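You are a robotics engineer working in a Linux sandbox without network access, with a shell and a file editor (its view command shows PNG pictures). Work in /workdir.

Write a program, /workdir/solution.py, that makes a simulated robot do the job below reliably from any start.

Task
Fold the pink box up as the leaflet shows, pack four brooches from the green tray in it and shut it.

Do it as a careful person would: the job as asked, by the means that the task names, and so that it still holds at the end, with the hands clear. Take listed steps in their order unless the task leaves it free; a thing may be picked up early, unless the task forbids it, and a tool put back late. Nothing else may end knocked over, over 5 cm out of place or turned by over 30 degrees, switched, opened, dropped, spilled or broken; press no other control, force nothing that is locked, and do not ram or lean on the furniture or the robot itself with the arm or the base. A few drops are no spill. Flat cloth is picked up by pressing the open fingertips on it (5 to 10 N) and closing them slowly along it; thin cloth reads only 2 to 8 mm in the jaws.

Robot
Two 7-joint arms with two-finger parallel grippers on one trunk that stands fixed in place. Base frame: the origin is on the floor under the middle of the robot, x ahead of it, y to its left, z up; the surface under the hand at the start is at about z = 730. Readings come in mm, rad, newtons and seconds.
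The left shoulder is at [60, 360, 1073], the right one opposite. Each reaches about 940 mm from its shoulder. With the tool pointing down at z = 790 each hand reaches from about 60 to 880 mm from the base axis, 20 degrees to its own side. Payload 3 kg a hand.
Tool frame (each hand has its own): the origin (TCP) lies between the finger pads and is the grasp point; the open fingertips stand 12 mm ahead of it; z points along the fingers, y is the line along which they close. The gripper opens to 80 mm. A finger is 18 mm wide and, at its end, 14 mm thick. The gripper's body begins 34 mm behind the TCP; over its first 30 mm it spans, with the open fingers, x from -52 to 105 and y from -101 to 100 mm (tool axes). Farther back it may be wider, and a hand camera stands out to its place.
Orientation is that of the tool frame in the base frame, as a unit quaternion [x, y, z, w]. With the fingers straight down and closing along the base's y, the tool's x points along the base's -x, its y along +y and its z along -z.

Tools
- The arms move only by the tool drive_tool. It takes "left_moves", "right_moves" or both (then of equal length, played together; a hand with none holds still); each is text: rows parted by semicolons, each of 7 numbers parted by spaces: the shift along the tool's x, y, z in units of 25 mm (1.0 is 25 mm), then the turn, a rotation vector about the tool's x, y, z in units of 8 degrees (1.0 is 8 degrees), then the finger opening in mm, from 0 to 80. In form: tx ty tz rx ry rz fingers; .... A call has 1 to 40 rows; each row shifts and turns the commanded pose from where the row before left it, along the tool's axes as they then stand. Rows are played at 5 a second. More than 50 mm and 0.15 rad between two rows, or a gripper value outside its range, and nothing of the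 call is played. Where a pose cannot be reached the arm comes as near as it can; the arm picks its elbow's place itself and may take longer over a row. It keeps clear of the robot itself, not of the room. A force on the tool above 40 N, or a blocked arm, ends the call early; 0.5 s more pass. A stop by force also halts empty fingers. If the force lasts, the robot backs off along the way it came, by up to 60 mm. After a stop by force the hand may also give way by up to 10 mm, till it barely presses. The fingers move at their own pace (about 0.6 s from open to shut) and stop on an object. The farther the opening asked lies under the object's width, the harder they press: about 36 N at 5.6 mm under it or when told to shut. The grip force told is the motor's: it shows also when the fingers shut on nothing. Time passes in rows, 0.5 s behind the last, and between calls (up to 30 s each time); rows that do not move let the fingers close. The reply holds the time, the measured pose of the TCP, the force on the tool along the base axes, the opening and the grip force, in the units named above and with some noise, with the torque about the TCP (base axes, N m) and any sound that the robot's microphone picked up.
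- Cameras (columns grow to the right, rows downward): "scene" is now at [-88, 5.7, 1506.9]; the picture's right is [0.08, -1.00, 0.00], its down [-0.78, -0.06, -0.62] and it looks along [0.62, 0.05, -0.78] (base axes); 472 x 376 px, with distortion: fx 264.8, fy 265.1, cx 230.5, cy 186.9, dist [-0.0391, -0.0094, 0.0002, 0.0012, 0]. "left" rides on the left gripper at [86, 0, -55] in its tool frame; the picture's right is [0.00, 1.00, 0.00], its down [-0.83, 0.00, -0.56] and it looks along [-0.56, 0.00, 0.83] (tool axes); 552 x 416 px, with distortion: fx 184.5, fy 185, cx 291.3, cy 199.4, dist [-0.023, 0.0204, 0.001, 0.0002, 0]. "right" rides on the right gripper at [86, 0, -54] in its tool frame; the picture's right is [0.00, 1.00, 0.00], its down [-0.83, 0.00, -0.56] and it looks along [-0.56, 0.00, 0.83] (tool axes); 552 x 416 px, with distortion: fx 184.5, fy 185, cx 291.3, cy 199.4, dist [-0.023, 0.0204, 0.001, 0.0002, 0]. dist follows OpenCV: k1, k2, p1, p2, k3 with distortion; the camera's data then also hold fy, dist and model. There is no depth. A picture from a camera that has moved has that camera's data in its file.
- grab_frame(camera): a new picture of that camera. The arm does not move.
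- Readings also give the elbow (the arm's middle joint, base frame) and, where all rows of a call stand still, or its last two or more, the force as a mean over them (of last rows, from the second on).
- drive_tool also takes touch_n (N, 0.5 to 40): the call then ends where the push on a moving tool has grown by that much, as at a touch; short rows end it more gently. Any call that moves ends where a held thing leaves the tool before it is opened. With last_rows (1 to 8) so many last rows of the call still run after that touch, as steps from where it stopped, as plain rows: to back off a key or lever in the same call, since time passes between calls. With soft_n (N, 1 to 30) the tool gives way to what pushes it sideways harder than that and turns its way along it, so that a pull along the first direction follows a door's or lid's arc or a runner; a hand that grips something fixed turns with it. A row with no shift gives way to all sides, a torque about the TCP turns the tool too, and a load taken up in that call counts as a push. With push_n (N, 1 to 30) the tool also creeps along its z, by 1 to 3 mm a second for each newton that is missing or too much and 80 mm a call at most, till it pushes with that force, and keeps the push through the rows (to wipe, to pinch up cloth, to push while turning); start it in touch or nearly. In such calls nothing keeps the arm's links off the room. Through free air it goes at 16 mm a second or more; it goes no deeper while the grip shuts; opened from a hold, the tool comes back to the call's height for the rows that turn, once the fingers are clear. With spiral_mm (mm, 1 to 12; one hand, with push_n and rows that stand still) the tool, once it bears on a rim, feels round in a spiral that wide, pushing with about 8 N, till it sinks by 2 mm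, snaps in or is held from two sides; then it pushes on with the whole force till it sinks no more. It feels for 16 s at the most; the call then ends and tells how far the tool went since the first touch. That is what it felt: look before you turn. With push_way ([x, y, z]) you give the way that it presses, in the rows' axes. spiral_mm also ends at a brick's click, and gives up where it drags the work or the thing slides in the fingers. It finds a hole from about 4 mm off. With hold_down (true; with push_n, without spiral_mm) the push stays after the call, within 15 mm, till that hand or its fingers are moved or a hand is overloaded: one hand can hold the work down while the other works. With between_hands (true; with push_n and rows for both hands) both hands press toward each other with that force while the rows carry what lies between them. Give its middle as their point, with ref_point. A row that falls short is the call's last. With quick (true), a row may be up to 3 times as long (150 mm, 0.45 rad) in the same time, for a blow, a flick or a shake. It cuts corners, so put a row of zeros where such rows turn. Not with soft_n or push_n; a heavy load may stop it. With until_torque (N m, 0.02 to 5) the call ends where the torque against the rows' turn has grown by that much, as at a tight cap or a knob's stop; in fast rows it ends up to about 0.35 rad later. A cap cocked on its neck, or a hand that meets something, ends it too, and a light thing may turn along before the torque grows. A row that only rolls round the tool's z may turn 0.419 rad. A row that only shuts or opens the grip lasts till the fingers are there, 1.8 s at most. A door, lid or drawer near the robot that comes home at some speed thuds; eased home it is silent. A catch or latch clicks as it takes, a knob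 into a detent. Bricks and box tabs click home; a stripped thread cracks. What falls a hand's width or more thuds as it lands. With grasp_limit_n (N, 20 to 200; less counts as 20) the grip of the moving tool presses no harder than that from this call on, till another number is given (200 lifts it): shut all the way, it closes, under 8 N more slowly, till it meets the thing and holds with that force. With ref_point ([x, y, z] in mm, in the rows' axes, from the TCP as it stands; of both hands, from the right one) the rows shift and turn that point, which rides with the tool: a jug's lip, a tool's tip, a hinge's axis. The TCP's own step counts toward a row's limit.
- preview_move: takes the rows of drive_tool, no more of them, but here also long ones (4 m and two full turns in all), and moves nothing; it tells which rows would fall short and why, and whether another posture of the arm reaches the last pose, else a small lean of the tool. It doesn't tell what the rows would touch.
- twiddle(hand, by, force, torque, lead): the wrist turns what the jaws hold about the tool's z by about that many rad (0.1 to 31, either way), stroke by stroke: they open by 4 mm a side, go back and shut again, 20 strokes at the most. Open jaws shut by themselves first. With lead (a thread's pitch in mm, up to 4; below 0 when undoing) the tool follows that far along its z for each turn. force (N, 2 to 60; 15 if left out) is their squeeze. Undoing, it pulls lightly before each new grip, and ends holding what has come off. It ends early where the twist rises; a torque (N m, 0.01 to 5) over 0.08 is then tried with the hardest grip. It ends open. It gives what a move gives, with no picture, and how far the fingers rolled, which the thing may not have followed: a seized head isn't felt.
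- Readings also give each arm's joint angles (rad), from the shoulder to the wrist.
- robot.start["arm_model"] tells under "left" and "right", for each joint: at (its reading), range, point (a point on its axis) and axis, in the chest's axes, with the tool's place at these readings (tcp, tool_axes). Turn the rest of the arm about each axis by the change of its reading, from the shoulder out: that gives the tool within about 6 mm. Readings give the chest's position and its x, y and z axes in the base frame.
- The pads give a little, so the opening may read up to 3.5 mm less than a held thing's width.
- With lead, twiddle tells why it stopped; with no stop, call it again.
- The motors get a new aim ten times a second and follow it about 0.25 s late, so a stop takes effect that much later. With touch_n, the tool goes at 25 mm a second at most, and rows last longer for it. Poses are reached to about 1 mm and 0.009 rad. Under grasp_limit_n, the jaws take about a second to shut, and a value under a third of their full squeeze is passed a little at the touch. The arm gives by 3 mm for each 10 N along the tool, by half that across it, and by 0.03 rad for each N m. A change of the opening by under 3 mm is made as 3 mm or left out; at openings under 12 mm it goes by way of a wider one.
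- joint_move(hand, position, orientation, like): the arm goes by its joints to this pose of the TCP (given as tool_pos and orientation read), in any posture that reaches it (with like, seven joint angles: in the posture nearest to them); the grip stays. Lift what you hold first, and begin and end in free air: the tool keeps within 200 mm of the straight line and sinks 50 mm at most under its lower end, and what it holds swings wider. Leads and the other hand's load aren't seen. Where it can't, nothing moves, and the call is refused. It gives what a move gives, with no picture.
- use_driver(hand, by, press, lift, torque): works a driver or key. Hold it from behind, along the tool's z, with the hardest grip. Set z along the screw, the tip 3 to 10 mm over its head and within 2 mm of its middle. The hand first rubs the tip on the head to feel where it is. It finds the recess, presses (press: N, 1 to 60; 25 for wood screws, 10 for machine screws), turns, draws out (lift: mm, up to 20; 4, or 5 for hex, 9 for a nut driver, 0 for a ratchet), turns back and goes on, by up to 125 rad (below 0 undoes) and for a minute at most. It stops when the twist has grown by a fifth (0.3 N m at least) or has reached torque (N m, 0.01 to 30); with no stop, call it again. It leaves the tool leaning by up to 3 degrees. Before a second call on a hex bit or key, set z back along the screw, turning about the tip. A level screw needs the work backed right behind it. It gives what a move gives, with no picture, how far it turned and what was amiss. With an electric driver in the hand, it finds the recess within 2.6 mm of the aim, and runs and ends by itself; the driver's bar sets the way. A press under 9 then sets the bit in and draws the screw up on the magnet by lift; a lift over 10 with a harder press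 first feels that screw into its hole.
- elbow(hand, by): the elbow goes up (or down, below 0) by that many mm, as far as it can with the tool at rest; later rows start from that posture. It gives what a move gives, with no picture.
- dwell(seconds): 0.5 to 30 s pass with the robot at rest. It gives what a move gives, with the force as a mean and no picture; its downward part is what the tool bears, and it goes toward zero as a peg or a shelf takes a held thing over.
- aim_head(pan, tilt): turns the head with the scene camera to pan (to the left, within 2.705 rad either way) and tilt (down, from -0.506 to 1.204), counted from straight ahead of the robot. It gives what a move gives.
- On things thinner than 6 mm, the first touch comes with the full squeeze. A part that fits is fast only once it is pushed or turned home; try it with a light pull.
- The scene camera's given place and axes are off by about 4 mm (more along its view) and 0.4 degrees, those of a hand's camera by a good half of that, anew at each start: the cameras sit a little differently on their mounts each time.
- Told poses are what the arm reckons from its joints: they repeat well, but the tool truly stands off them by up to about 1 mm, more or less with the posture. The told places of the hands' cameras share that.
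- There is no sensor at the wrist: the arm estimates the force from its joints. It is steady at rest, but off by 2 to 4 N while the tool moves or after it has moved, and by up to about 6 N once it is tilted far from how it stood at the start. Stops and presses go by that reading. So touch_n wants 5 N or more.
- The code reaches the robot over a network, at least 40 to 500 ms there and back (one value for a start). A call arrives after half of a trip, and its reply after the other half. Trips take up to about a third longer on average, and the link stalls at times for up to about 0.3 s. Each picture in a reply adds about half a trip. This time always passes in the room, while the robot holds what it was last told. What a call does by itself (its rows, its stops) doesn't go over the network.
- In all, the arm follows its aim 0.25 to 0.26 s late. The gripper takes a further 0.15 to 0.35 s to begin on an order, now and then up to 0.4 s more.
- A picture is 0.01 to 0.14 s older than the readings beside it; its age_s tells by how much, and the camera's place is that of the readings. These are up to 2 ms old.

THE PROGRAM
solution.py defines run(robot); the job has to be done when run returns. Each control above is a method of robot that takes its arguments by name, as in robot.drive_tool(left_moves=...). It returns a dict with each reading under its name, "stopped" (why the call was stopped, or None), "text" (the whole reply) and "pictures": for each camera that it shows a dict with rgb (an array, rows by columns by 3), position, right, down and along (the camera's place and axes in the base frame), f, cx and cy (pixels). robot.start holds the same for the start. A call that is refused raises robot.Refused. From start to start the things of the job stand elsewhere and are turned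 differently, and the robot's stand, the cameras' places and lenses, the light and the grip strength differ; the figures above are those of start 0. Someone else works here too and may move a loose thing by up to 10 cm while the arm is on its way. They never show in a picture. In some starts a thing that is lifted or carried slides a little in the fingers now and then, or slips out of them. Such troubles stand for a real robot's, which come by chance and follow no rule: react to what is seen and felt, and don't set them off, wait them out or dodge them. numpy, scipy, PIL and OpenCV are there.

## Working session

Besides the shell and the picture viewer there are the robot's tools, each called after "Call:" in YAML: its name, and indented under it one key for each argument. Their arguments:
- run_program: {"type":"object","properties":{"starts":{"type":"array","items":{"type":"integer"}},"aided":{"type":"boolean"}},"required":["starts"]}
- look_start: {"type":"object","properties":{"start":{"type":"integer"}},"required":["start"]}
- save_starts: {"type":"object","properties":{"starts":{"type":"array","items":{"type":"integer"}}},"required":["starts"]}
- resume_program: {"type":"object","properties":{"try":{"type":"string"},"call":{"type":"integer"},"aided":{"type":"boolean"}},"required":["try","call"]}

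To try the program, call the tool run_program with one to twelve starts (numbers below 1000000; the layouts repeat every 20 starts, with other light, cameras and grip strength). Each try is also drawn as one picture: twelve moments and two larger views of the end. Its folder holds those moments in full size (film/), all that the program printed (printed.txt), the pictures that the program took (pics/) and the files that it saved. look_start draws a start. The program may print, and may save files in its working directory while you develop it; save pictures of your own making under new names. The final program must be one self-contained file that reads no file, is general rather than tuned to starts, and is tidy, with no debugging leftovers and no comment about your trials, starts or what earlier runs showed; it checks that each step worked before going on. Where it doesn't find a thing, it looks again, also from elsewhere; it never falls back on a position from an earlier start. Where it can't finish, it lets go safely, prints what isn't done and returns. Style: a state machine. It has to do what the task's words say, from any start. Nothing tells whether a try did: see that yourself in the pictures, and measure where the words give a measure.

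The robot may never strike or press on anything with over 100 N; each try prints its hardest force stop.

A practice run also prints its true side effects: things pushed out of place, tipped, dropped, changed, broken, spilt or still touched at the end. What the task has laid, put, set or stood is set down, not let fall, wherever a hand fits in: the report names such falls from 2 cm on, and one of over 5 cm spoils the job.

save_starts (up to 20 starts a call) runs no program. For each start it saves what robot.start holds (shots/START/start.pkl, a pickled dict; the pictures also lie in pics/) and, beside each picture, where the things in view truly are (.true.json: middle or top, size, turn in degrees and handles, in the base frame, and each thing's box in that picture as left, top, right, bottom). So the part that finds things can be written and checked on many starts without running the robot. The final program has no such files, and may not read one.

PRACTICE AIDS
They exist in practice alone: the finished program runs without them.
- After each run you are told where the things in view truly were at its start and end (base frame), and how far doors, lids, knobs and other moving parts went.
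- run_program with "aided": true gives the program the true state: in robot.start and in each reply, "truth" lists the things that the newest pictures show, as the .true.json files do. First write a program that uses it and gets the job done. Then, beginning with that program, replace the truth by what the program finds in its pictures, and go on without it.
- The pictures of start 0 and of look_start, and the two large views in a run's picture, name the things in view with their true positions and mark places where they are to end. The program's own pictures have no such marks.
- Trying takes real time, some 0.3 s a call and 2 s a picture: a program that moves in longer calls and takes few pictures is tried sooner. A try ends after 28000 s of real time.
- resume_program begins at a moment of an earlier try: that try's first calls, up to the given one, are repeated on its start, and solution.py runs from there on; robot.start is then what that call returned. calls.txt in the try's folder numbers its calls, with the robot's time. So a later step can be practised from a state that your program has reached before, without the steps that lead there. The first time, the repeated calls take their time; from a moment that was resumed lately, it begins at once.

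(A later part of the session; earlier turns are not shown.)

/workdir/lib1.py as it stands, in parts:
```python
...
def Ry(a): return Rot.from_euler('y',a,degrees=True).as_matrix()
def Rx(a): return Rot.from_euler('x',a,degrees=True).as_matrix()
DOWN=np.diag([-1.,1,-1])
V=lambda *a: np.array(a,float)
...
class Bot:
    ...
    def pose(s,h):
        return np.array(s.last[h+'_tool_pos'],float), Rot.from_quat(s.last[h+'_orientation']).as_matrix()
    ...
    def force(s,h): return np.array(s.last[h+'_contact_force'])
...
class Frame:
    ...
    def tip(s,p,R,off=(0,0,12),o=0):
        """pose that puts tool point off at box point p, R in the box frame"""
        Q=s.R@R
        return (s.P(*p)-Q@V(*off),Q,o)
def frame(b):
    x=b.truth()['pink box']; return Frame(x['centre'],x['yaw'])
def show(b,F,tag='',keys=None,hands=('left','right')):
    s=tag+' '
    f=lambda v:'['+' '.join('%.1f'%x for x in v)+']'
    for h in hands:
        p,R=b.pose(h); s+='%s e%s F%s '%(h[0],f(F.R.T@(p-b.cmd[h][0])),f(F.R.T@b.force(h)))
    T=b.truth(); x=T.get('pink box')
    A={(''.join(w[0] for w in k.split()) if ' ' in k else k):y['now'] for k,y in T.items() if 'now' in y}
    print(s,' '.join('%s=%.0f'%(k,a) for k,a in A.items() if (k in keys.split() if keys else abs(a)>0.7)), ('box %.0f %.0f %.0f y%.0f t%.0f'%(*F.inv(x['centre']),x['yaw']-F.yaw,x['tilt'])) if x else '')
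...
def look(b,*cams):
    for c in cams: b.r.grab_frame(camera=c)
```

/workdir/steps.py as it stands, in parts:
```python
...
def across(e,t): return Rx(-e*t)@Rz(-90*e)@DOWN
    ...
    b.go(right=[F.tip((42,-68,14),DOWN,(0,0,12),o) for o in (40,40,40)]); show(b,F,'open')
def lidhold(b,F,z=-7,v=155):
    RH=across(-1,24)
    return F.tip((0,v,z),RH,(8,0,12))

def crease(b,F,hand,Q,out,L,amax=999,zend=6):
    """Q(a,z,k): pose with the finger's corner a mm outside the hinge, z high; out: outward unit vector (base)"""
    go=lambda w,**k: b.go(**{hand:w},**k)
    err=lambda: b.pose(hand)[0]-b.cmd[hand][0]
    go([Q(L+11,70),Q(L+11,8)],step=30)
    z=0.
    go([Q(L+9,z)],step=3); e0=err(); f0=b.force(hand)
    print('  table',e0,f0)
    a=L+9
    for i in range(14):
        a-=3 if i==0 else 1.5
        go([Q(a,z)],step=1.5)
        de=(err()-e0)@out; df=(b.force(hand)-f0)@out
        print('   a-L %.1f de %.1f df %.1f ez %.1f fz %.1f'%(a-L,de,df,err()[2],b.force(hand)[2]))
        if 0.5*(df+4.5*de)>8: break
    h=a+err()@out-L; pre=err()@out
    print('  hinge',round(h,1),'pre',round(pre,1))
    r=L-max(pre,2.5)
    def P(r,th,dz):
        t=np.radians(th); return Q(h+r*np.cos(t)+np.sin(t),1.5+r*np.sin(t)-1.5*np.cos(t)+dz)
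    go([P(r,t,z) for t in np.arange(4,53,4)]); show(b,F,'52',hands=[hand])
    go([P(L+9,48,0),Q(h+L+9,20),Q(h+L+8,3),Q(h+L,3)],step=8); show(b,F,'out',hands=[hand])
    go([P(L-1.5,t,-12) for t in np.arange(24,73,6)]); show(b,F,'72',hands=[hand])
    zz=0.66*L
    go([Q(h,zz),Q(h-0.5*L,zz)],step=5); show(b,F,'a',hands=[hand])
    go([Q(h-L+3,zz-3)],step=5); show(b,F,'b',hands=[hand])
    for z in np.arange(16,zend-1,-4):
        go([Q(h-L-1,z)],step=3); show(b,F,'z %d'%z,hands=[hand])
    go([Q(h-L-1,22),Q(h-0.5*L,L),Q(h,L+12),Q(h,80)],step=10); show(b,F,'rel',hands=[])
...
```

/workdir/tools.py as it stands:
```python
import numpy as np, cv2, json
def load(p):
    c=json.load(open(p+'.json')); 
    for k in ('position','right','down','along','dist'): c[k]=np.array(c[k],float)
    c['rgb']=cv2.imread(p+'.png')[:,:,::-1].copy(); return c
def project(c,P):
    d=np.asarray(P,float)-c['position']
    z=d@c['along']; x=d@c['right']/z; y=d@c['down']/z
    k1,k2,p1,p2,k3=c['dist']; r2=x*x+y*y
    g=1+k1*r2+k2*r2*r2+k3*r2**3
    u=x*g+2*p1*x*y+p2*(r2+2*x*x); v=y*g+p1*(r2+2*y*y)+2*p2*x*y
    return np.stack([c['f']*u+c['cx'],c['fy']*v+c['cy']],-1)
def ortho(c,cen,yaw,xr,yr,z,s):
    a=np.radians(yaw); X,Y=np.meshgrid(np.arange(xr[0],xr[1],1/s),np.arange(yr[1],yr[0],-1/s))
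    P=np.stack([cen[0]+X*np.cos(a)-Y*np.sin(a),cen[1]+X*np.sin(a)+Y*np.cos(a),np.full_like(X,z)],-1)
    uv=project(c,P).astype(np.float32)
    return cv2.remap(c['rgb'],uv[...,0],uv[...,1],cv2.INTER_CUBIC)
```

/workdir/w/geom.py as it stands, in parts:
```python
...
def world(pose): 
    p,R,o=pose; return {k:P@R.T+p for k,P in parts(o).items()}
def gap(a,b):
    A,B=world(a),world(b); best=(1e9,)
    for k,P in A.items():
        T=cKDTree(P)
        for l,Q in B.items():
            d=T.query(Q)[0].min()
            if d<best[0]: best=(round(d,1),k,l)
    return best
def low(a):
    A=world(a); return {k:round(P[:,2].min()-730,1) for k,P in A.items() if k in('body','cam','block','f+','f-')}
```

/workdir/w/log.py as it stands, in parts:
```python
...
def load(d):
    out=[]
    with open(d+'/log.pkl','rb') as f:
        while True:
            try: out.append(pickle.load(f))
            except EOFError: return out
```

```bash
cd /workdir; cat w/lay.py; python3 - <<'E'
import pickle,json,glob,numpy as np
np.set_printoptions(precision=3,suppress=True,linewidth=200)
s=pickle.load(open('shots/17/start.pkl','rb'))
print([k for k in s]); print(s['arm_model'].keys()); 
for h in ('left','right'):
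    m=s['arm_model'][h]
    print(h,json.dumps(m)[:1600])
E
```

```text
import sys; sys.path.insert(0,'/workdir')
import json,glob,numpy as np,pickle
from tools import *
def rect(c,yaw,a,b):
    t=np.radians(yaw); R=np.array([[np.cos(t),-np.sin(t)],[np.sin(t),np.cos(t)]])
    return np.array([[a,b],[a,-b],[-a,-b],[-a,b]])@R.T+c[:2]
def truth(i):
    T={}
    for f in glob.glob('shots/%d/pics/*.true.json'%i):
        for t in json.load(open(f))['things']: T[t['name']]=t
    return T
if __name__=='__main__':
  for i in range(20):
    T=truth(i)
    b=T['pink box']; g=T.get('green tray'); l=[v for k,v in T.items() if 'leaflet' in k]
    G=rect(np.array(g['centre']),g['yaw'],85,85); k=G[:,1].argmax()
    s=''
    if l:
        l=l[0]; L=rect(np.array(l['centre']),l['yaw'],210,96.5); L=L[np.argsort(L[:,0])[:2]]; L=L[np.argsort(L[:,1])]; s='(%d %d) (%d %d)'%(*L[0],*L[1])
    c=load('shots/%d/pics/000_scene'%i)
    X,Y=np.meshgrid(np.arange(280,520,1.),np.arange(-330,-50,2.))
    uv=project(c,np.stack([X,Y,730+0*X],-1)).astype(np.float32)
    im=cv2.remap(c['rgb'],uv[...,0],uv[...,1],cv2.INTER_LINEAR).astype(float)
    w=np.median((im[...,0]-im[...,2])/(im.sum(-1)+10),0); d=np.convolve(w,[1]*4+[-1]*4,'same')[6:-6]
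    e=286+d.argmax()
    print(i,'box %d %d y%d'%(*b['centre'][:2],b['yaw']),'| edge',e,'| tray %d %d corner %d %d'%(*g['centre'][:2],*G[k]),'| leaflet',s, [k for k in T if 'pink box' not in k and k not in('brooch','green tray','box leaflet')])
  s=pickle.load(open('shots/0/start.pkl','rb')); print(s.keys()); print(s['arm_model']['right'])
['stopped', 'text', 't', 'left_tool_pos', 'left_orientation', 'left_contact_force', 'left_moment', 'left_opening', 'left_grip_force', 'left_joint angles', 'left_elbow', 'right_tool_pos', 'right_orientation', 'right_contact_force', 'right_moment', 'right_opening', 'right_grip_force', 'right_joint angles', 'right_elbow', 'chest position', 'chest axes', 'head pan, tilt', 'pictures', 'arm_model']
dict_keys(['left', 'right'])
left {"at": [0.29077, 0.24033, 0.08622, 1.7668, -0.02234, 1.13446, 0.38432], "range": [[-2.86234, 2.86234], [-1.72788, 1.72788], [-2.86234, 2.86234], [0.10472, 3.03687], [-2.86234, 2.86234], [-0.57596, 3.12414], [-3.64774, 2.07694]], "point": [[60.0, 360.0, 0.0], [60.0, 360.0, 0.0], [132.0, 338.4, 306.9], [206.5, 308.7, 287.4], [562.2, 166.9, 200.2], [562.2, 166.9, 200.2], [643.9, 133.9, 93.3]], "axis": [[0.0, 0.0, -1.0], [0.2868, 0.958, 0.0], [-0.228, 0.0682, -0.9713], [0.3659, 0.9304, -0.0205], [-0.8407, 0.3399, 0.4217], [0.3747, 0.9271, -0.0002], [-0.0009, 0.0005, 1.0]], "slides": [false, false, false, false, false, false, false], "tcp": [644.0, 133.8, -6.7], "tool_axes": [[-1.0, -0.0001, -0.0009], [-0.0001, 1.0, -0.0005], [0.0009, -0.0005, -1.0]]}
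right {"at": [-0.05568, -0.14155, 0.00489, 2.51991, 0.00087, 0.76306, -0.05253], "range": [[-2.86234, 2.86234], [-1.72788, 1.72788], [-2.86234, 2.86234], [0.10472, 3.03687], [-2.86234, 2.86234], [-0.57596, 3.12414], [-3.64774, 2.07694]], "point": [[60.0, -360.0, 0.0], [60.0, -360.0, 0.0], [15.5, -357.5, 312.8], [97.1, -361.7, 324.5], [421.7, -378.3, 104.0], [421.7, -378.3, 104.0], [509.6, -382.8, -3.0]], "axis": [[0.0, 0.0, 1.0], [0.0556, 0.9985, 0.0], [-0.1408, 0.0078, 0.99], [0.0508, 0.9987, -0.0007], [0.6902, -0.0356, -0.7227], [0.0514, 0.9987, -0.0001], [-0.0001, -0.0001, -1.0]], "slides": [false, false, false, false, false, false, false], "tcp": [509.6, -382.9, -103.0], "tool_axes": [[-1.0, -0.0012, 0.0001], [-0.0012, 1.0, -0.0001], [-0.0001, -0.0001, -1.0]]}
```

```bash
cd /workdir; python3 - <<'E'
import json,glob,numpy as np
def truth(i):
    T={}
    for f in glob.glob(f'shots/{i}/pics/*.true.json'):
        for t in json.load(open(f))['things']: T.setdefault(t['name'],t)
    return T
def rect(t):
    a=np.radians(t['yaw']); R=np.array([[np.cos(a),-np.sin(a)],[np.sin(a),np.cos(a)]])
    return np.array(t['centre'][:2])+np.array([[1,1],[1,-1],[-1,-1],[-1,1]])*np.array(t['size'][:2])/2@R.T
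for i in range(20):
    T=truth(i); s='%2d '%i
    b=T.get('pink box'); s+='box %d %d y%d | '%(*b['centre'][:2],b['yaw']) if b else 'box ? | '
    t=T.get('green tray')
    if t: r=rect(t); k=r[:,1].argmax(); s+='tray %d %d y%d top %d %d | '%(*t['centre'][:2],t['yaw']%90,*r[k])
    l=T.get('box leaflet')
    if l: r=rect(l); r=r[np.argsort(r[:,0])[:2]]; r=r[np.argsort(r[:,1])]; s+='leaf %d,%d - %d,%d'%(*r[0],*r[1])
    print(s,[k for k in T if not k.startswith(('pink box','brooch','green tray','box leaf'))])
E
```

```text
 0 box 476 255 y5 | tray 546 -155 y38 top 560 -35 | leaf 785,100 - 676,505 ['pink t-shirt']
 1 box 528 312 y-12 | tray 631 -73 y6 top 706 20 | leaf 730,153 - 722,573 []
 2 box 592 222 y-2 | tray 617 -170 y1 top 700 -83 |  []
 3 box 651 265 y-7 | tray 647 -149 y71 top 594 -40 |  []
 4 box 501 179 y-13 | tray 476 -183 y55 top 455 -64 | leaf 684,-38 - 721,379 []
 5 box 504 180 y26 | tray 624 -175 y61 top 590 -59 | leaf 726,63 - 660,478 []
 6 box 551 183 y5 | tray 585 -189 y19 top 637 -80 |  []
 7 box 579 69 y-2 | tray 537 -295 y20 top 587 -186 |  []
 8 box 632 150 y29 |  []
 9 box 585 206 y-2 | tray 537 -203 y40 top 547 -83 | leaf 722,-21 - 714,398 []
10 box 575 221 y-8 |  []
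11 box 591 211 y-16 | tray 579 -172 y60 top 547 -55 | leaf 789,93 - 775,513 []
12 box 600 212 y18 | tray 572 -168 y83 top 497 -73 |  []
13 box 552 282 y9 | tray 606 -44 y33 top 630 73 |  []
14 box 668 213 y11 | tray 589 -213 y59 top 559 -96 |  []
15 box 595 214 y-11 | tray 575 -134 y32 top 602 -16 |  []
16 box 560 203 y2 | tray 514 -74 y5 top 591 18 |  []
17 box 526 114 y-5 | tray 623 -234 y48 top 616 -113 | leaf 763,-48 - 800,369 []
18 box 573 254 y-9 | tray 532 -145 y75 top 471 -40 | leaf 709,59 - 731,478 []
19 box 643 283 y8 |  []
```

```bash
cd /workdir; cat > w/arm.py <<'E'
import numpy as np,pickle,sys
sys.path.insert(0,'/workdir/w')
from scipy.spatial.transform import Rotation as Rot
from scipy.spatial import cKDTree
import geom
M=pickle.load(open('/workdir/shots/17/start.pkl','rb'))['arm_model']
CH=np.array([0,0,1073.1])
def fk(h,q):
    m=M[h]; P=np.array(m['point'],float); A=np.array(m['axis'],float); A/=np.linalg.norm(A,axis=1)[:,None]
    t=np.array(m['tcp'],float); T=np.array(m['tool_axes'],float).T
    for i in range(7):
        R=Rot.from_rotvec(A[i]*(q[i]-m['at'][i])).as_matrix()
        P[i+1:]=(P[i+1:]-P[i])@R.T+P[i]; A[i+1:]=A[i+1:]@R.T; t=R@(t-P[i])+P[i]; T=R@T
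    return P+CH,A,t+CH,T
def spheres(h,q):
    P,A,t,T=fk(h,q); s=1 if h=='right' else -1
    out=[]
    def cap(n,a,b,r):
        for k in np.linspace(0,1,max(2,int(np.linalg.norm(b-a)/15))): out.append((n,a+(b-a)*k,r))
    W=P[4]; ax5=A[4]*(1 if h=='right' else -1); y=A[5]*s
    cap('upper',P[1],P[2],62); cap('elbow',P[3]-60*A[3],P[3]+60*A[3],58)
    cap('fore',W-384*ax5,W-220*ax5,58)
    cap('beam',W-220*ax5+45*y,W-130*ax5+85*y,30);cap('beam',W-130*ax5+85*y,W+90*y,30)
    cap('house',W+20*y,W+82*y,48); cap('l6',W,W,50)
    z=T[:,2]; F=t-207*z
    cap('l6',W,F,46); cap('l7',F-35*z,F+70*z,46)
    return out,(t,T)
def clear(ql,qr,ol=0,orr=0):
    L,pl=spheres('left',ql); R,pr=spheres('right',qr)
    def arr(S,p,o):
        W=geom.world((*p,o)); W.pop('wrist')
        n=[s[0] for s in S]; c=[s[1] for s in S]; r=[s[2] for s in S]
        for k,P in W.items():
            P=P[::5]; n+=[k]*len(P); c+=list(P); r+=[0]*len(P)
        return n,np.array(c),np.array(r)
    a,b=arr(L,pl,ol),arr(R,pr,orr)
    from scipy.spatial.distance import cdist
    D=cdist(a[1],b[1])-a[2][:,None]-b[2][None]
    i,j=np.unravel_index(D.argmin(),D.shape)
    return round(float(D[i,j])),a[0][i],b[0][j]
if __name__=='__main__':
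    from log import load
    lim=float(sys.argv[2]) if len(sys.argv)>2 else 30
    for i,(r,c) in enumerate(load(sys.argv[1])):
        g=clear(r['left_joint angles'],r['right_joint angles'],r['left_opening'],r['right_opening'])
        if g[0]<lim or r['stopped']: print(i,r['t'],g,np.round(r['left_tool_pos']),np.round(r['right_tool_pos']),(r['stopped'] or '')[:60])
E
python3 w/arm.py runs/031_start17 25 | head -30; python3 w/arm.py runs/027_start17 25 | head; python3 w/arm.py runs/021_start17 25 | head -40
```

```text
83 270.8 (1, 'house', 'l7') [654. 328. 755.] [541. 264. 748.] stopped in row 8 (right hand): the force on the tool passed 
84 272.3 (2, 'house', 'l7') [656. 328. 749.] [540. 265. 748.] stopped in row 5 (left hand): the arm was blocked (arm near 
85 273.7 (5, 'house', 'l7') [678. 327. 750.] [540. 265. 748.] 
86 275.6 (7, 'house', 'l7') [678. 328. 743.] [540. 265. 748.] 
87 276.4 (7, 'house', 'l7') [676. 328. 743.] [540. 264. 748.] 
88 277.1 (7, 'house', 'l7') [674. 328. 742.] [540. 265. 748.] 
89 277.9 (7, 'house', 'l7') [672. 328. 743.] [540. 265. 748.] 
90 278.7 (6, 'house', 'l7') [670. 328. 743.] [540. 264. 748.] 
91 279.4 (6, 'house', 'l7') [668. 328. 743.] [540. 265. 748.] 
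92 280.2 (5, 'house', 'l7') [666. 328. 742.] [540. 265. 748.] 
93 281.0 (6, 'house', 'l7') [664. 328. 743.] [540. 265. 748.] 
94 281.7 (5, 'house', 'l7') [662. 328. 743.] [540. 265. 748.] 
95 282.9 (8, 'house', 'l7') [658. 328. 748.] [540. 265. 748.] 
96 284.3 (9, 'house', 'l7') [666. 328. 750.] [540. 265. 748.] 
97 285.0 (10, 'house', 'l7') [679. 328. 749.] [540. 265. 748.] 
98 287.0 (7, 'house', 'l7') [677. 328. 742.] [540. 265. 748.] 
99 287.7 (7, 'house', 'l7') [675. 328. 742.] [540. 265. 748.] 
100 288.5 (7, 'house', 'l7') [673. 328. 743.] [540. 265. 748.] 
101 289.3 (6, 'house', 'l7') [671. 328. 743.] [540. 265. 748.] 
102 290.0 (6, 'house', 'l7') [670. 328. 743.] [540. 265. 748.] 
103 290.8 (6, 'house', 'l7') [667. 328. 742.] [540. 264. 748.] 
104 291.6 (5, 'house', 'l7') [666. 328. 743.] [540. 265. 748.] 
105 292.3 (6, 'house', 'l7') [663. 328. 742.] [540. 265. 748.] 
106 293.1 (6, 'house', 'l7') [661. 328. 743.] [540. 265. 748.] 
107 294.2 (8, 'house', 'l7') [659. 328. 748.] [540. 265. 748.] 
108 295.6 (8, 'house', 'l7') [666. 328. 750.] [540. 265. 748.] 
109 296.3 (9, 'house', 'l7') [678. 327. 749.] [540. 265. 748.] 
110 298.3 (6, 'house', 'l7') [677. 327. 743.] [540. 265. 748.] 
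111 299.1 (7, 'house', 'l7') [676. 327. 743.] [540. 265. 748.] 
112 299.8 (6, 'house', 'l7') [673. 327. 743.] [540. 265. 748.] 
12 200.7 (19, 'body', 'block') [647. 323. 771.] [539. 276. 747.] 
13 202.7 (20, 'body', 'block') [614. 324. 770.] [538. 276. 747.] 
14 204.0 (19, 'body', 'block') [597. 325. 768.] [538. 276. 747.] 
15 205.2 (20, 'body', 'block') [593. 325. 761.] [538. 276. 747.] 
16 206.1 (20, 'body', 'block') [592. 325. 756.] [538. 276. 747.] 
19 213.3 (32, 'block', 'body') [401. 328. 745.] [538. 276. 748.] stopped in row 3 (left hand): the force on the tool passed i
21 215.8 (29, 'block', 'body') [405. 328. 745.] [538. 276. 748.] stopped in row 1 (left hand): the force on the tool passed i
25 219.2 (26, 'block', 'body') [411. 329. 745.] [539. 276. 748.] stopped in row 1 (left hand): the force on the tool passed i
26 220.2 (24, 'block', 'body') [412. 328. 745.] [538. 276. 748.] 
27 220.9 (24, 'block', 'body') [414. 328. 745.] [538. 276. 748.] 
5 13.2 (20, 'body', 'body') [561. 134. 748.] [403.  92. 784.] 
6 21.4 (1, 'body', 'body') [566. 137. 749.] [454.  75. 779.] stopped in row 38 (right hand): the force on the tool passed
14 39.7 (20, 'body', 'body') [658. 143. 785.] [502.  93. 747.] 
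15 48.3 (2, 'body', 'body') [598. 163. 770.] [501.  94. 747.] 
16 49.6 (3, 'body', 'body') [593. 163. 762.] [501.  94. 748.] 
17 52.6 (15, 'body', 'body') [651. 156. 788.] [504.  93. 747.] 
20 59.4 (23, 'house', 'house') [616. 155. 820.] [667.  36. 830.] 
21 61.5 (18, 'house', 'house') [616. 156. 763.] [667.  36. 758.] 
22 63.1 (18, 'house', 'house') [616. 156. 763.] [667.  36. 756.] 
23 68.4 (14, 'house', 'house') [616. 156. 763.] [618.  69. 756.] 
29 82.2 (17, 'house', 'house') [621. 162. 757.] [614.  76. 763.] 
36 98.6 (20, 'block', 'block') [454. 157. 767.] [446.  71. 756.] 
42 112.9 (19, 'block', 'block') [449. 164. 758.] [450.  77. 762.] 
57 143.3 (15, 'block', 'body') [618. 157. 764.] [575.  57. 787.] 
```

```bash
cd /workdir; python3 - <<'E'
s=open('steps.py').read()
s=s[:s.index('def crease(')]
s+='''
def crease(b,F,hand,Q1,Q,out,L,zend=6,key=None):
    """Q(a,z): pose with the finger's corner a mm outside the hinge, z high; out: outward unit vector (base)"""
    go=lambda w,**k: b.go(**{hand:w},**k)
    err=lambda: b.pose(hand)[0]-b.cmd[hand][0]
    go([Q1(L-12,70),Q1(L-12,10)],step=30)
    go([Q1(L-12,1)],step=2); z=1+err()[2]-3+1.3; print('z %.1f'%z)
    go([Q1(L-12,8),Q1(L+9,8)],step=10)
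    go([Q1(L+9,z+2),Q1(L+7,z)],step=1.5); e0=err(); f0=b.force(hand)
    a=L+7
    for i in range(9):
        a-=2
        go([Q1(a,z)],step=2)
        de=(err()-e0)@out; df=(b.force(hand)-f0)@out
        if 0.5*(df+4.5*de)>9: break
    pre=err()@out; h=a+pre-L
    print('  hinge',round(h,1),'pre',round(pre,1))
    r=L-max(pre,2.5)
    def P(r,th,dz,Q=Q):
        t=np.radians(th); return Q(h+r*np.cos(t)+np.sin(t),1.5+r*np.sin(t)-1.5*np.cos(t)+dz)
    go([P(r,t,z,Q1) for t in np.arange(4,57,4)]); show(b,F,'56',keys=key,hands=[hand])
    go([P(L+9,50,0,Q1),Q1(h+L+11,24),Q(h+L+11,12),Q(h+L+8,4),Q(h+L,4)],step=8); show(b,F,'out',keys=key,hands=[hand])
    go([P(L-1.5,t,-12) for t in np.arange(24,73,6)]); show(b,F,'72',keys=key,hands=[hand])
    zz=0.66*L
    go([Q(h,zz),Q(h-0.5*L,zz),Q(h-L+3,zz-3)],step=5); show(b,F,'b',keys=key,hands=[hand])
    for z in np.arange(16,zend-1,-4):
        go([Q(h-L-1,z)],step=3); show(b,F,'z %d'%z,keys=key,hands=[hand])
    go([Q(h-L-1,22),Q(h-0.5*L,L),Q(h,L+12),Q(h,80)],step=10); show(b,F,'rel',keys=key,hands=[])
def wing(b,F,sg,zend=8):
    Q=lambda t: lambda a,z: F.tip((sg*(76.7+a),214,z),across(1,t),(9,-14*sg,12))
    crease(b,F,'left',Q(15),Q(24),F.R@V(sg,0,0),39,zend=zend,key='rlw llw')
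def flap(b,F):
    Q1=lambda a,z: F.tip((40,254+a,z),Ry(7)@across(1,0),(-9,14,12))
    Q=lambda a,z: F.tip((40,254+a,z),across(1,np.interp(a,[-30,0],[24,0])),(-9,0,12))
    crease(b,F,'left',Q1,Q,F.R@V(0,1,0),39.5,zend=4,key='lf')
'''
s=s.replace("def lidhold(b,F,z=-7,v=155)","def lidhold(b,F,z=-7,v=150)")
open('steps.py','w').write(s)
E
cat > main.py <<'E'
def run(robot):
    b=Bot(robot); F=frame(b); print(F.c,F.yaw)
    b.go(left=[F.tip((60,260,140),across(1,24))],right=[F.tip((0,-20,130),across(-1,24))])
    b.go(right=[lidhold(b,F,90),lidhold(b,F,10)]); b.go(right=[lidhold(b,F)],step=3); show(b,F,'hold')
    wing(b,F,1,12); wing(b,F,-1,12); flap(b,F)
    b.go(left=[F.tip((0,330,140),across(1,24))],right=[lidhold(b,F,90),F.tip((0,-20,130),across(-1,24))]); show(b,F,'end')
E
cat lib1.py steps.py main.py > solution.py
```

```text
(no output)
```

Call:
resume_program:
  try: "runs/024_start17"
  call: 81
  aided: true

```text
start 17: the program ran to its end; ended at 271 s after 56 calls; force stops 0; side effects: none; picture: runs/032_start17/film.png
truly, at the start (base frame, mm): pink box middle [526.0, 114.0, 731.0], turned -5.0 degrees; brooch middle [626.0, -287.0, 746.0], turned 38.0 degrees; pink box inside top [526.0, 115.0, 733.0], turned -5.0 degrees; brooch middle [676.0, -232.0, 746.0], turned -42.0 degrees; brooch middle [570.0, -237.0, 746.0], turned 78.0 degrees; brooch middle [620.0, -181.0, 746.0], turned -2.0 degrees; green tray middle [623.0, -234.0, 735.0], turned 138.0 degrees; pink box right side middle [631.0, 104.0, 731.0], turned to -0.0 degrees (shut 90.0, open 0.0); box leaflet middle [878.0, 152.0, 863.0], turned -95.0 degrees; pink box right back ear middle [640.0, 199.0, 731.0], turned to 0.0 degrees (shut 90.0, open 0.0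); pink box right front ear middle [622.0, 7.0, 731.0], turned to -0.0 degrees (shut 90.0, open 0.0); pink box back wall middle [534.0, 210.0, 731.0], turned to -0.0 degrees (shut 90.0, open 0.0); pink box right lid wing middle [638.0, 294.0, 731.0], turned to 0.0 degrees (shut 90.0, open 0.0); pink box front wall middle [517.0, 18.0, 731.0], turned to -0.0 degrees (shut 90.0, open 0.0); pink box wall top middle [514.0, -10.0, 731.0], turned to -0.0 degrees (shut 90.0, open 0.0); pink box lid middle [543.0, 300.0, 731.0], turned to 0.0 degrees (shut 90.0, open 0.0)
truly, at the end (base frame, mm): pink box middle [536.0, 116.0, 732.0], turned -2.0 degrees; brooch middle [626.0, -287.0, 746.0], turned 38.0 degrees; pink box inside top [536.0, 118.0, 733.0], turned -2.0 degrees; brooch middle [676.0, -232.0, 746.0], turned -42.0 degrees; brooch middle [570.0, -237.0, 746.0], turned 78.0 degrees; brooch middle [620.0, -181.0, 746.0], turned -2.0 degrees; pink box wall top middle [534.0, 48.0, 781.0], turned to 85.6 degrees (shut 90.0, open 0.0); pink box inner wall middle [534.0, 52.0, 757.0], turned to 93.5 degrees (shut 90.0, open 0.0); pink box front wall middle [534.0, 45.0, 756.0], turned to 89.4 degrees (shut 90.0, open 0.0); pink box right front ear middle [587.0, 46.0, 757.0], turned to 89.6 degrees (shut 90.0, open 0.0); pink box right side middle [618.0, 114.0, 756.0], turned to 89.0 degrees (shut 90.0, open 0.0); pink box left side middle [454.0, 119.0, 756.0], turned to 89.0 degrees (shut 90.0, open 0.0); pink box lid flap middle [544.0, 368.0, 751.0], turned to 96.2 degrees (shut 90.0, open 0.0); pink box right back ear middle [594.0, 191.0, 756.0], turned to 73.6 degrees (shut 90.0, open 0.0); pink box left back ear middle [483.0, 194.0, 756.0], turned to 73.9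 degrees (shut 90.0, open 0.0); pink box back wall middle [539.0, 213.0, 732.0], turned to -0.0 degrees (shut 90.0, open 0.0)
truly, parts that move: pink box right side turns from 90 (shut) to 0 (open) degrees: -0 at the start, -0 to 89.1 on the way, 89 at the end; pink box right back ear turns from 90 (shut) to 0 (open) degrees: 0 at the start, 0 to 73.6 on the way, 73.6 at the end; pink box right front ear turns from 90 (shut) to 0 (open) degrees: -0 at the start, -0 to 89.6 on the way, 89.6 at the end; pink box back wall turns from 90 (shut) to 0 (open) degrees: -0 at the start, -0.1 to -0 on the way, -0 at the end; pink box right lid wing turns from 90 (shut) to 0 (open) degrees: 0 at the start, 0 to 165.4 on the way, 86.8 at the end; pink box front wall turns from 90 (shut) to 0 (open) degrees: -0 at the start, -0 to 89.4 on the way, 89.4 at the end; pink box wall top turns from 90 (shut) to 0 (open) degrees: -0 at the start, -0 to 85.7 on the way, 85.6 at the end; pink box lid turns from 90 (shut) to 0 (open) degrees: 0 at the start, 0 to 0.1 on the way, 0.1 at the end
[536. 117. 730.] -1.0
hold l e[-0.4 -0.6 0.6] F[0.2 1.3 0.2] r e[0.9 0.7 10.3] F[-3.4 -3.6 14.6]  rbe=74 lbe=74 rs=89 ls=89 iw=93 box -0 1 1 y0 t0
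z 1.7
  hinge 0.3 pre 3.3
56 l e[-0.7 0.3 0.0] F[0.1 1.3 0.8]  rlw=14 llw=0 box 1 1 2 y1 t0
out l e[-0.3 0.2 0.8] F[2.0 1.7 0.3]  rlw=14 llw=0 box 1 1 2 y1 t0
72 l e[3.5 0.4 5.6] F[8.5 -0.1 6.3]  rlw=62 llw=0 box 2 2 2 y1 t0
b l e[0.8 0.3 1.1] F[3.7 2.4 1.5]  rlw=148 llw=0 box 2 2 2 y1 t0
z 16 l e[0.2 0.2 0.9] F[2.7 0.2 1.3]  rlw=160 llw=0 box 2 2 2 y1 t0
z 12 l e[-1.2 0.3 1.1] F[-0.4 0.9 4.3]  rlw=165 llw=0 box 2 2 2 y1 t0
rel  rlw=87 llw=0 box 2 2 2 y1 t0
z 1.6
  hinge -3.7 pre 3.3
56 l e[-3.0 0.9 0.0] F[-7.5 2.3 0.6]  llw=49 rlw=87 box 4 0 2 y0 t0
out l e[-0.7 -0.1 -0.2] F[-1.4 2.1 0.7]  llw=20 rlw=87 box 3 0 1 y0 t0
72 l e[-1.9 0.0 1.7] F[-5.8 -0.3 5.4]  llw=68 rlw=87 box 3 0 2 y0 t0
b l e[-1.0 0.3 0.4] F[-2.9 0.8 1.9]  llw=149 rlw=87 box 2 0 2 y-1 t0
z 16 l e[-1.0 0.1 -0.1] F[-2.8 1.4 2.7]  llw=160 rlw=87 box 2 0 2 y-1 t0
z 12 l e[-0.2 0.2 0.9] F[-0.4 1.7 4.4]  llw=165 rlw=87 box 2 0 2 y-1 t0
rel  llw=88 rlw=87 box 2 0 1 y-1 t0
z 1.3
  hinge 0.4 pre 3.4
56 l e[-0.8 2.9 0.8] F[0.3 7.3 0.6]  lf=48 box 1 0 2 y-1 t0
out l e[-0.6 1.1 0.2] F[0.5 3.2 0.1]  lf=20 box 1 0 2 y-1 t0
72 l e[-0.3 2.8 1.1] F[0.5 5.1 3.3]  lf=67 box 1 0 2 y-1 t0
b l e[-0.2 1.4 0.5] F[1.8 6.4 -0.2]  lf=149 box 1 0 1 y-1 t0
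z 16 l e[-0.3 1.4 1.2] F[0.1 5.4 2.4]  lf=163 box 1 0 2 y-1 t0
z 12 l e[-0.5 0.3 1.6] F[0.2 3.1 5.1]  lf=172 box 1 0 2 y-1 t0
z 8 l e[-0.5 0.3 5.4] F[-2.9 2.7 15.5]  lf=172 box 1 0 2 y-1 t0
z 4 l e[-0.5 0.2 9.2] F[-5.5 2.1 23.6]  lf=172 box 1 0 2 y-1 t0
rel  lf=96 box 1 0 2 y-1 t0
end l e[-0.4 0.5 0.2] F[-0.6 1.5 -0.4] r e[-0.3 -0.1 0.4] F[0.2 -0.4 -0.6]  wt=86 iw=94 fw=89 rfe=90 rs=89 ls=89 lf=96 lbe=74 rbe=74 box 0 -1 2 y-1 t0
```

```bash
cd /workdir; python3 w/arm.py runs/032_start17 18; tail -2 runs/032_start17/calls.txt
```

```text
3 187.4 (17, 'block', 'body') [657. 323. 755.] [540. 270. 748.] 
4 189.0 (15, 'body', 'block') [657. 323. 747.] [540. 270. 748.] 
19 214.1 (10, 'house', 'house') [421. 327. 754.] [539. 271. 748.] 
20 215.6 (9, 'house', 'house') [421. 328. 747.] [539. 271. 748.] 
21 217.0 (14, 'house', 'house') [400. 328. 752.] [539. 271. 748.] 
22 218.6 (10, 'house', 'house') [402. 328. 746.] [539. 271. 748.] 
23 219.3 (10, 'house', 'house') [404. 327. 746.] [539. 271. 748.] 
24 220.1 (11, 'house', 'house') [406. 328. 746.] [539. 271. 748.] 
25 220.8 (10, 'house', 'house') [408. 328. 745.] [539. 271. 748.] 
26 221.6 (10, 'house', 'house') [409. 328. 745.] [540. 271. 748.] 
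27 222.4 (10, 'house', 'house') [410. 328. 745.] [541. 271. 748.] 
28 223.1 (10, 'house', 'house') [412. 328. 745.] [542. 270. 748.] 
29 223.9 (11, 'house', 'house') [414. 328. 745.] [543. 270. 748.] 
51 263.9 (16, 'block', 'block') [580. 344. 751.] [542. 269. 747.] 
52 264.9 (15, 'block', 'block') [580. 344. 751.] [542. 269. 747.] 
53 265.8 (15, 'block', 'block') [580. 344. 750.] [542. 269. 747.] 
136 268.6 s drive_tool
137 270.7 s drive_tool
```

```bash
cd /workdir; cat >> steps.py <<'E'
def fronthold(F,z,u=-25): return F.tip((u,-70,z),across(-1,28),(9,0,12))
def lidpose(F,tb,tl,s,t,lift=0,u=53,o=80):
    a=np.radians(tb+tl); d=V(np.cos(a),np.sin(a)); n=V(np.sin(a),-np.cos(a))
    p=V(71.5,1.5)+49*V(np.cos(np.radians(tb)),np.sin(np.radians(tb)))+(1.5+lift)*n
    upper=tb+tl<180-t
    p=p+d*(s if upper else s-18)
    return F.tip((u,*p),across(1,t),(-9 if upper else 9,-(o/2+7),12),o)
def raise_wing(b,F):
    def W(al,o,up=0):
        p=V(0,71.5,1.5)+Rx(al)@V(78,134,24+up)
        return F.tip(p,across(1,22-0.8*al),(0,0,0),o)
    b.go(left=[W(0,30,70)],right=[fronthold(F,100),fronthold(F,60)])
    b.go(left=[W(0,30)],step=20); b.go(right=[fronthold(F,45)],step=3)
    b.go(left=[W(0,0)]*3); show(b,F,'pinch',keys='bw lid rlw lf')
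    for a0 in (0,15,30):
        b.go(left=[W(a,0) for a in np.arange(a0+3,a0+16,3)]); show(b,F,'al %d'%(a0+15),keys='bw lid rlw lf')
    b.go(left=[W(45,0),W(40,0),W(35,0),W(30,0),W(25,0)]);show(b,F,'back',keys='bw lid rlw lf')
    b.go(left=[W(25,30)]*3+[W(25,30,60)],step=20); show(b,F,'free',keys='bw lid rlw lf')
E
cat > main.py <<'E'
def run(robot):
    b=Bot(robot); F=frame(b); print(F.c,F.yaw)
    K='bw lid rlw llw lf rbe'
    raise_wing(b,F)
    b.go(left=[lidpose(F,35,0,190,20),lidpose(F,12,0,170,35),lidpose(F,12,0,115,35)],step=25); show(b,F,'under',keys=K)
    for t0 in (12,32,52,72):
        b.go(left=[lidpose(F,t,0.2*t,115,35) for t in np.arange(t0+4,t0+21,4)]); show(b,F,'tb %d'%(t0+20),keys=K)
    for t0 in (18,38,58):
        b.go(left=[lidpose(F,90,t,115,np.interp(t,[20,80],[35,20])) for t in np.arange(t0+4,min(t0+21,71),4)]); show(b,F,'tl %d'%(t0+20),keys=K)
    look(b,'right','scene')
E
cat lib1.py steps.py main.py > solution.py
python3 - <<'E'
import sys; sys.path.insert(0,'w')
from geom import *
exec(open('lib1.py').read()); exec(open('steps.py').read())
F=Frame((0,0),0)
print(lidpose(F,90,70,115,24)[0]-F.c)
for tl in (50,70,80,90): print(gap(fronthold(F,52),lidpose(F,90,tl,115,20)))
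print(low(lidpose(F,12,0,115,35)))
E
```

```text
[100.  -22.5  99.7]
(np.float64(54.9), 'body', 'block')
(np.float64(23.1), 'body', 'block')
(np.float64(14.6), 'block', 'body')
(np.float64(10.8), 'body', 'block')
{'f+': np.float64(23.8), 'f-': np.float64(23.8), 'body': np.float64(57.5), 'cam': np.float64(20.4), 'block': np.float64(89.8)}
```

Call:
resume_program:
  try: "runs/032_start17"
  call: 137
  aided: true

```text
start 17: the program ran to its end; ended at 299 s after 19 calls; force stops 0; side effects: brooch box roll is still touched; picture: runs/033_start17/film.png
truly, at the start (base frame, mm): pink box middle [526.0, 114.0, 731.0], turned -5.0 degrees; brooch middle [626.0, -287.0, 746.0], turned 38.0 degrees; pink box inside top [526.0, 115.0, 733.0], turned -5.0 degrees; brooch middle [676.0, -232.0, 746.0], turned -42.0 degrees; brooch middle [570.0, -237.0, 746.0], turned 78.0 degrees; brooch middle [620.0, -181.0, 746.0], turned -2.0 degrees; green tray middle [623.0, -234.0, 735.0], turned 138.0 degrees; pink box right side middle [631.0, 104.0, 731.0], turned to -0.0 degrees (shut 90.0, open 0.0); box leaflet middle [878.0, 152.0, 863.0], turned -95.0 degrees; pink box right back ear middle [640.0, 199.0, 731.0], turned to 0.0 degrees (shut 90.0, open 0.0); pink box right front ear middle [622.0, 7.0, 731.0], turned to -0.0 degrees (shut 90.0, open 0.0); pink box back wall middle [534.0, 210.0, 731.0], turned to -0.0 degrees (shut 90.0, open 0.0); pink box right lid wing middle [638.0, 294.0, 731.0], turned to 0.0 degrees (shut 90.0, open 0.0); pink box front wall middle [517.0, 18.0, 731.0], turned to -0.0 degrees (shut 90.0, open 0.0); pink box wall top middle [514.0, -10.0, 731.0], turned to -0.0 degrees (shut 90.0, open 0.0); pink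 box lid middle [543.0, 300.0, 731.0], turned to 0.0 degrees (shut 90.0, open 0.0)
truly, at the end (base frame, mm): pink box middle [538.0, 119.0, 732.0], turned -1.0 degrees; brooch middle [626.0, -287.0, 746.0], turned 38.0 degrees; pink box inside top [538.0, 121.0, 734.0], turned -1.0 degrees; brooch middle [676.0, -232.0, 746.0], turned -42.0 degrees; brooch middle [570.0, -237.0, 746.0], turned 78.0 degrees; brooch middle [620.0, -181.0, 746.0], turned -2.0 degrees; pink box wall top middle [536.0, 50.0, 781.0], turned to 85.7 degrees (shut 90.0, open 0.0); pink box inner wall middle [536.0, 54.0, 757.0], turned to 93.5 degrees (shut 90.0, open 0.0); pink box front wall middle [536.0, 47.0, 756.0], turned to 89.4 degrees (shut 90.0, open 0.0); pink box right side middle [620.0, 117.0, 757.0], turned to 89.0 degrees (shut 90.0, open 0.0); pink box right front ear middle [589.0, 49.0, 757.0], turned to 89.6 degrees (shut 90.0, open 0.0); pink box left side middle [456.0, 121.0, 757.0], turned to 89.0 degrees (shut 90.0, open 0.0); pink box right back ear middle [595.0, 193.0, 758.0], turned to 74.3 degrees (shut 90.0, open 0.0); pink box left back ear middle [484.0, 196.0, 758.0], turned to 74.4 degrees (shut 90.0, open 0.0); pink box back wall middle [540.0, 215.0, 732.0], turned to -0.9 degrees (shut 90.0, open 0.0); pink box right lid wing middle [620.0, 303.0, 763.0], turned to 86.9 degrees (shut 90.0, open 0.0)
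truly, parts that move: pink box right side turns from 90 (shut) to 0 (open) degrees: -0 at the start, -0 to 89.1 on the way, 89 at the end; pink box right back ear turns from 90 (shut) to 0 (open) degrees: 0 at the start, 0 to 74.3 on the way, 74.3 at the end; pink box right front ear turns from 90 (shut) to 0 (open) degrees: -0 at the start, -0 to 90.9 on the way, 89.6 at the end; pink box back wall turns from 90 (shut) to 0 (open) degrees: -0 at the start, -1.6 to 12.8 on the way, -0.9 at the end; pink box right lid wing turns from 90 (shut) to 0 (open) degrees: 0 at the start, 0 to 165.4 on the way, 86.9 at the end; pink box front wall turns from 90 (shut) to 0 (open) degrees: -0 at the start, -0 to 90.6 on the way, 89.4 at the end; pink box wall top turns from 90 (shut) to 0 (open) degrees: -0 at the start, -0 to 85.7 on the way, 85.7 at the end; pink box lid turns from 90 (shut) to 0 (open) degrees: 0 at the start, -0.1 to 32.5 on the way, 11.1 at the end
[536. 116. 730.] -2.0
pinch l e[-1.2 -0.3 0.6] F[0.5 1.5 1.6] r e[1.1 0.5 6.9] F[-3.9 -2.2 16.1]  rlw=90 lid=-0 lf=96 box 1 1 1 y0 t0
al 15 l e[-0.3 1.7 0.5] F[3.9 7.2 -3.1] r e[1.3 -1.2 6.9] F[-4.1 -6.0 16.5]  rlw=90 lid=1 lf=96 box 1 1 4 y0 t2
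al 30 l e[-0.3 3.0 0.0] F[3.5 8.4 -2.9] r e[1.7 -2.3 6.8] F[-3.8 -9.0 16.3]  rlw=90 lid=14 lf=96 box 2 1 6 y0 t4
al 45 l e[-0.3 2.5 -0.4] F[2.5 9.1 -1.3] r e[2.1 -3.1 6.8] F[-3.6 -10.2 15.7]  rlw=90 lid=32 lf=96 bw=13 box 2 2 9 y0 t6
back l e[-1.4 -2.2 0.1] F[-1.1 -1.8 1.9] r e[2.2 0.3 7.0] F[-1.0 -1.8 14.6]  rlw=90 lid=24 lf=96 bw=6 box 2 3 4 y1 t2
free l e[-0.7 0.2 -0.8] F[0.8 2.1 0.6] r e[2.2 1.2 7.0] F[-0.4 0.1 13.5]  rlw=87 lid=8 box 2 3 3 y1 t1
under l e[-0.7 0.0 0.2] F[0.1 2.6 0.4] r e[2.2 1.0 7.0] F[-0.4 -1.2 15.5]  rlw=87 lf=137 lid=7 box 2 3 2 y1 t1
tb 32 l e[-0.5 -0.2 -0.2] F[-0.3 1.4 -0.2] r e[2.2 1.1 6.9] F[0.0 -0.4 14.7]  rlw=87 lf=96 lid=11 box 2 3 2 y1 t1
tb 52 l e[-0.5 -0.1 0.0] F[-0.6 2.5 -0.7] r e[2.2 1.1 6.9] F[0.4 -0.2 14.3]  rlw=87 rbe=74 lf=96 box 2 3 2 y1 t1
tb 72 l e[-0.7 -0.4 0.3] F[-0.1 1.3 0.4] r e[2.2 1.0 6.9] F[-0.5 -0.5 15.4]  rbe=74 rlw=87 bw=-2 box 2 3 2 y1 t1
tb 92 l e[-0.1 -0.5 0.2] F[-0.2 1.4 0.1] r e[2.2 1.0 6.9] F[0.1 -0.4 14.3]  rbe=74 bw=-2 rlw=87 box 2 3 2 y1 t1
tl 38 l e[-0.0 0.5 0.7] F[-0.0 0.2 -0.2] r e[2.1 0.9 6.9] F[-0.1 -0.2 15.0]  rbe=74 bw=-1 rlw=87 box 2 3 2 y1 t0
tl 58 l e[0.3 -0.3 0.4] F[1.7 1.1 0.5] r e[2.1 1.0 6.9] F[0.1 -0.5 14.6]  rbe=74 bw=-1 rlw=87 box 2 3 2 y1 t0
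tl 78 l e[-0.2 -0.1 0.4] F[-0.9 -0.6 -0.1] r e[2.1 0.8 6.9] F[-0.2 -0.6 15.1]  rbe=74 bw=-1 rlw=87 box 2 3 2 y1 t1
```

```bash
cd /workdir; python3 w/arm.py runs/033_start17 25; tail -22 runs/033_start17/calls.txt | cut -d' ' -f1,2 | tr '\n' ';'; ls runs/033_start17/pics
```

```text
135 265.8;136 268.6;137 270.7;138 272.1;139 273.4;140 275.0;141 276.6;142 278.1;143 279.9;144 281.5;145 283.1;146 285.2;147 288.6;148 290.1;149 291.7;150 293.2;151 294.8;152 296.4;153 297.9;154 299.1;155 299.1;156 299.3;194_right.json
194_right.png
195_scene.json
195_scene.png
```

```bash
cd /workdir; cat >> steps.py <<'E'
def backwall(b,F):
    K='bw lid lf'
    def H(phi,o,up=0):
        R=Rx(phi); return F.tip(V(0,-73,0)+R@V(0,5,34+up),R@DOWN,(0,0,0),o)
    def C(v,z,t=30): return F.tip((100,v,z),across(1,t),(-9,0,12),80)
    def A(r,g,t=30): return C(71.5+r*np.cos(np.radians(g)),1.5+r*np.sin(np.radians(g)),t)
    b.go(left=[C(285,100),C(285,35)],right=[H(0,30,60)])
    b.go(right=[H(0,30)],step=20); b.go(right=[H(0,0)]*3); show(b,F,'pinch o%.1f'%b.last['right_opening'],keys=K)
    b.go(right=[H(p,0) for p in range(2,16,2)]); show(b,F,'tipped',keys=K)
    b.go(left=[C(236,35)],step=15); show(b,F,'under',keys=K)
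    b.go(right=[H(p,0) for p in range(12,-1,-2)]); show(b,F,'down',keys=K)
    for g0 in (12,32,52):
        b.go(left=[A(np.interp(g,[12,60,80],[168,158,150]),g) for g in np.arange(g0+4,g0+21,4)]); show(b,F,'g %d'%(g0+20),keys=K)
    for v,z in ((100,120),(92,90),(84,65),(78,60),(73,58),(70,58)):
        b.go(left=[C(v,z)],step=8); show(b,F,'at %d %d'%(v,z),keys=K)
    b.go(left=[C(100,90),C(160,120),C(230,130)],step=15); show(b,F,'rel',keys=K)
    b.go(right=[H(0,30)]*3+[H(0,30,60)],step=20); show(b,F,'free',keys=K)
E
cat > main.py <<'E'
def run(robot):
    b=Bot(robot); F=frame(b); print(F.c,F.yaw)
    backwall(b,F)
    look(b,'right','scene')
E
cat lib1.py steps.py main.py > solution.py
```

```text
(no output)
```

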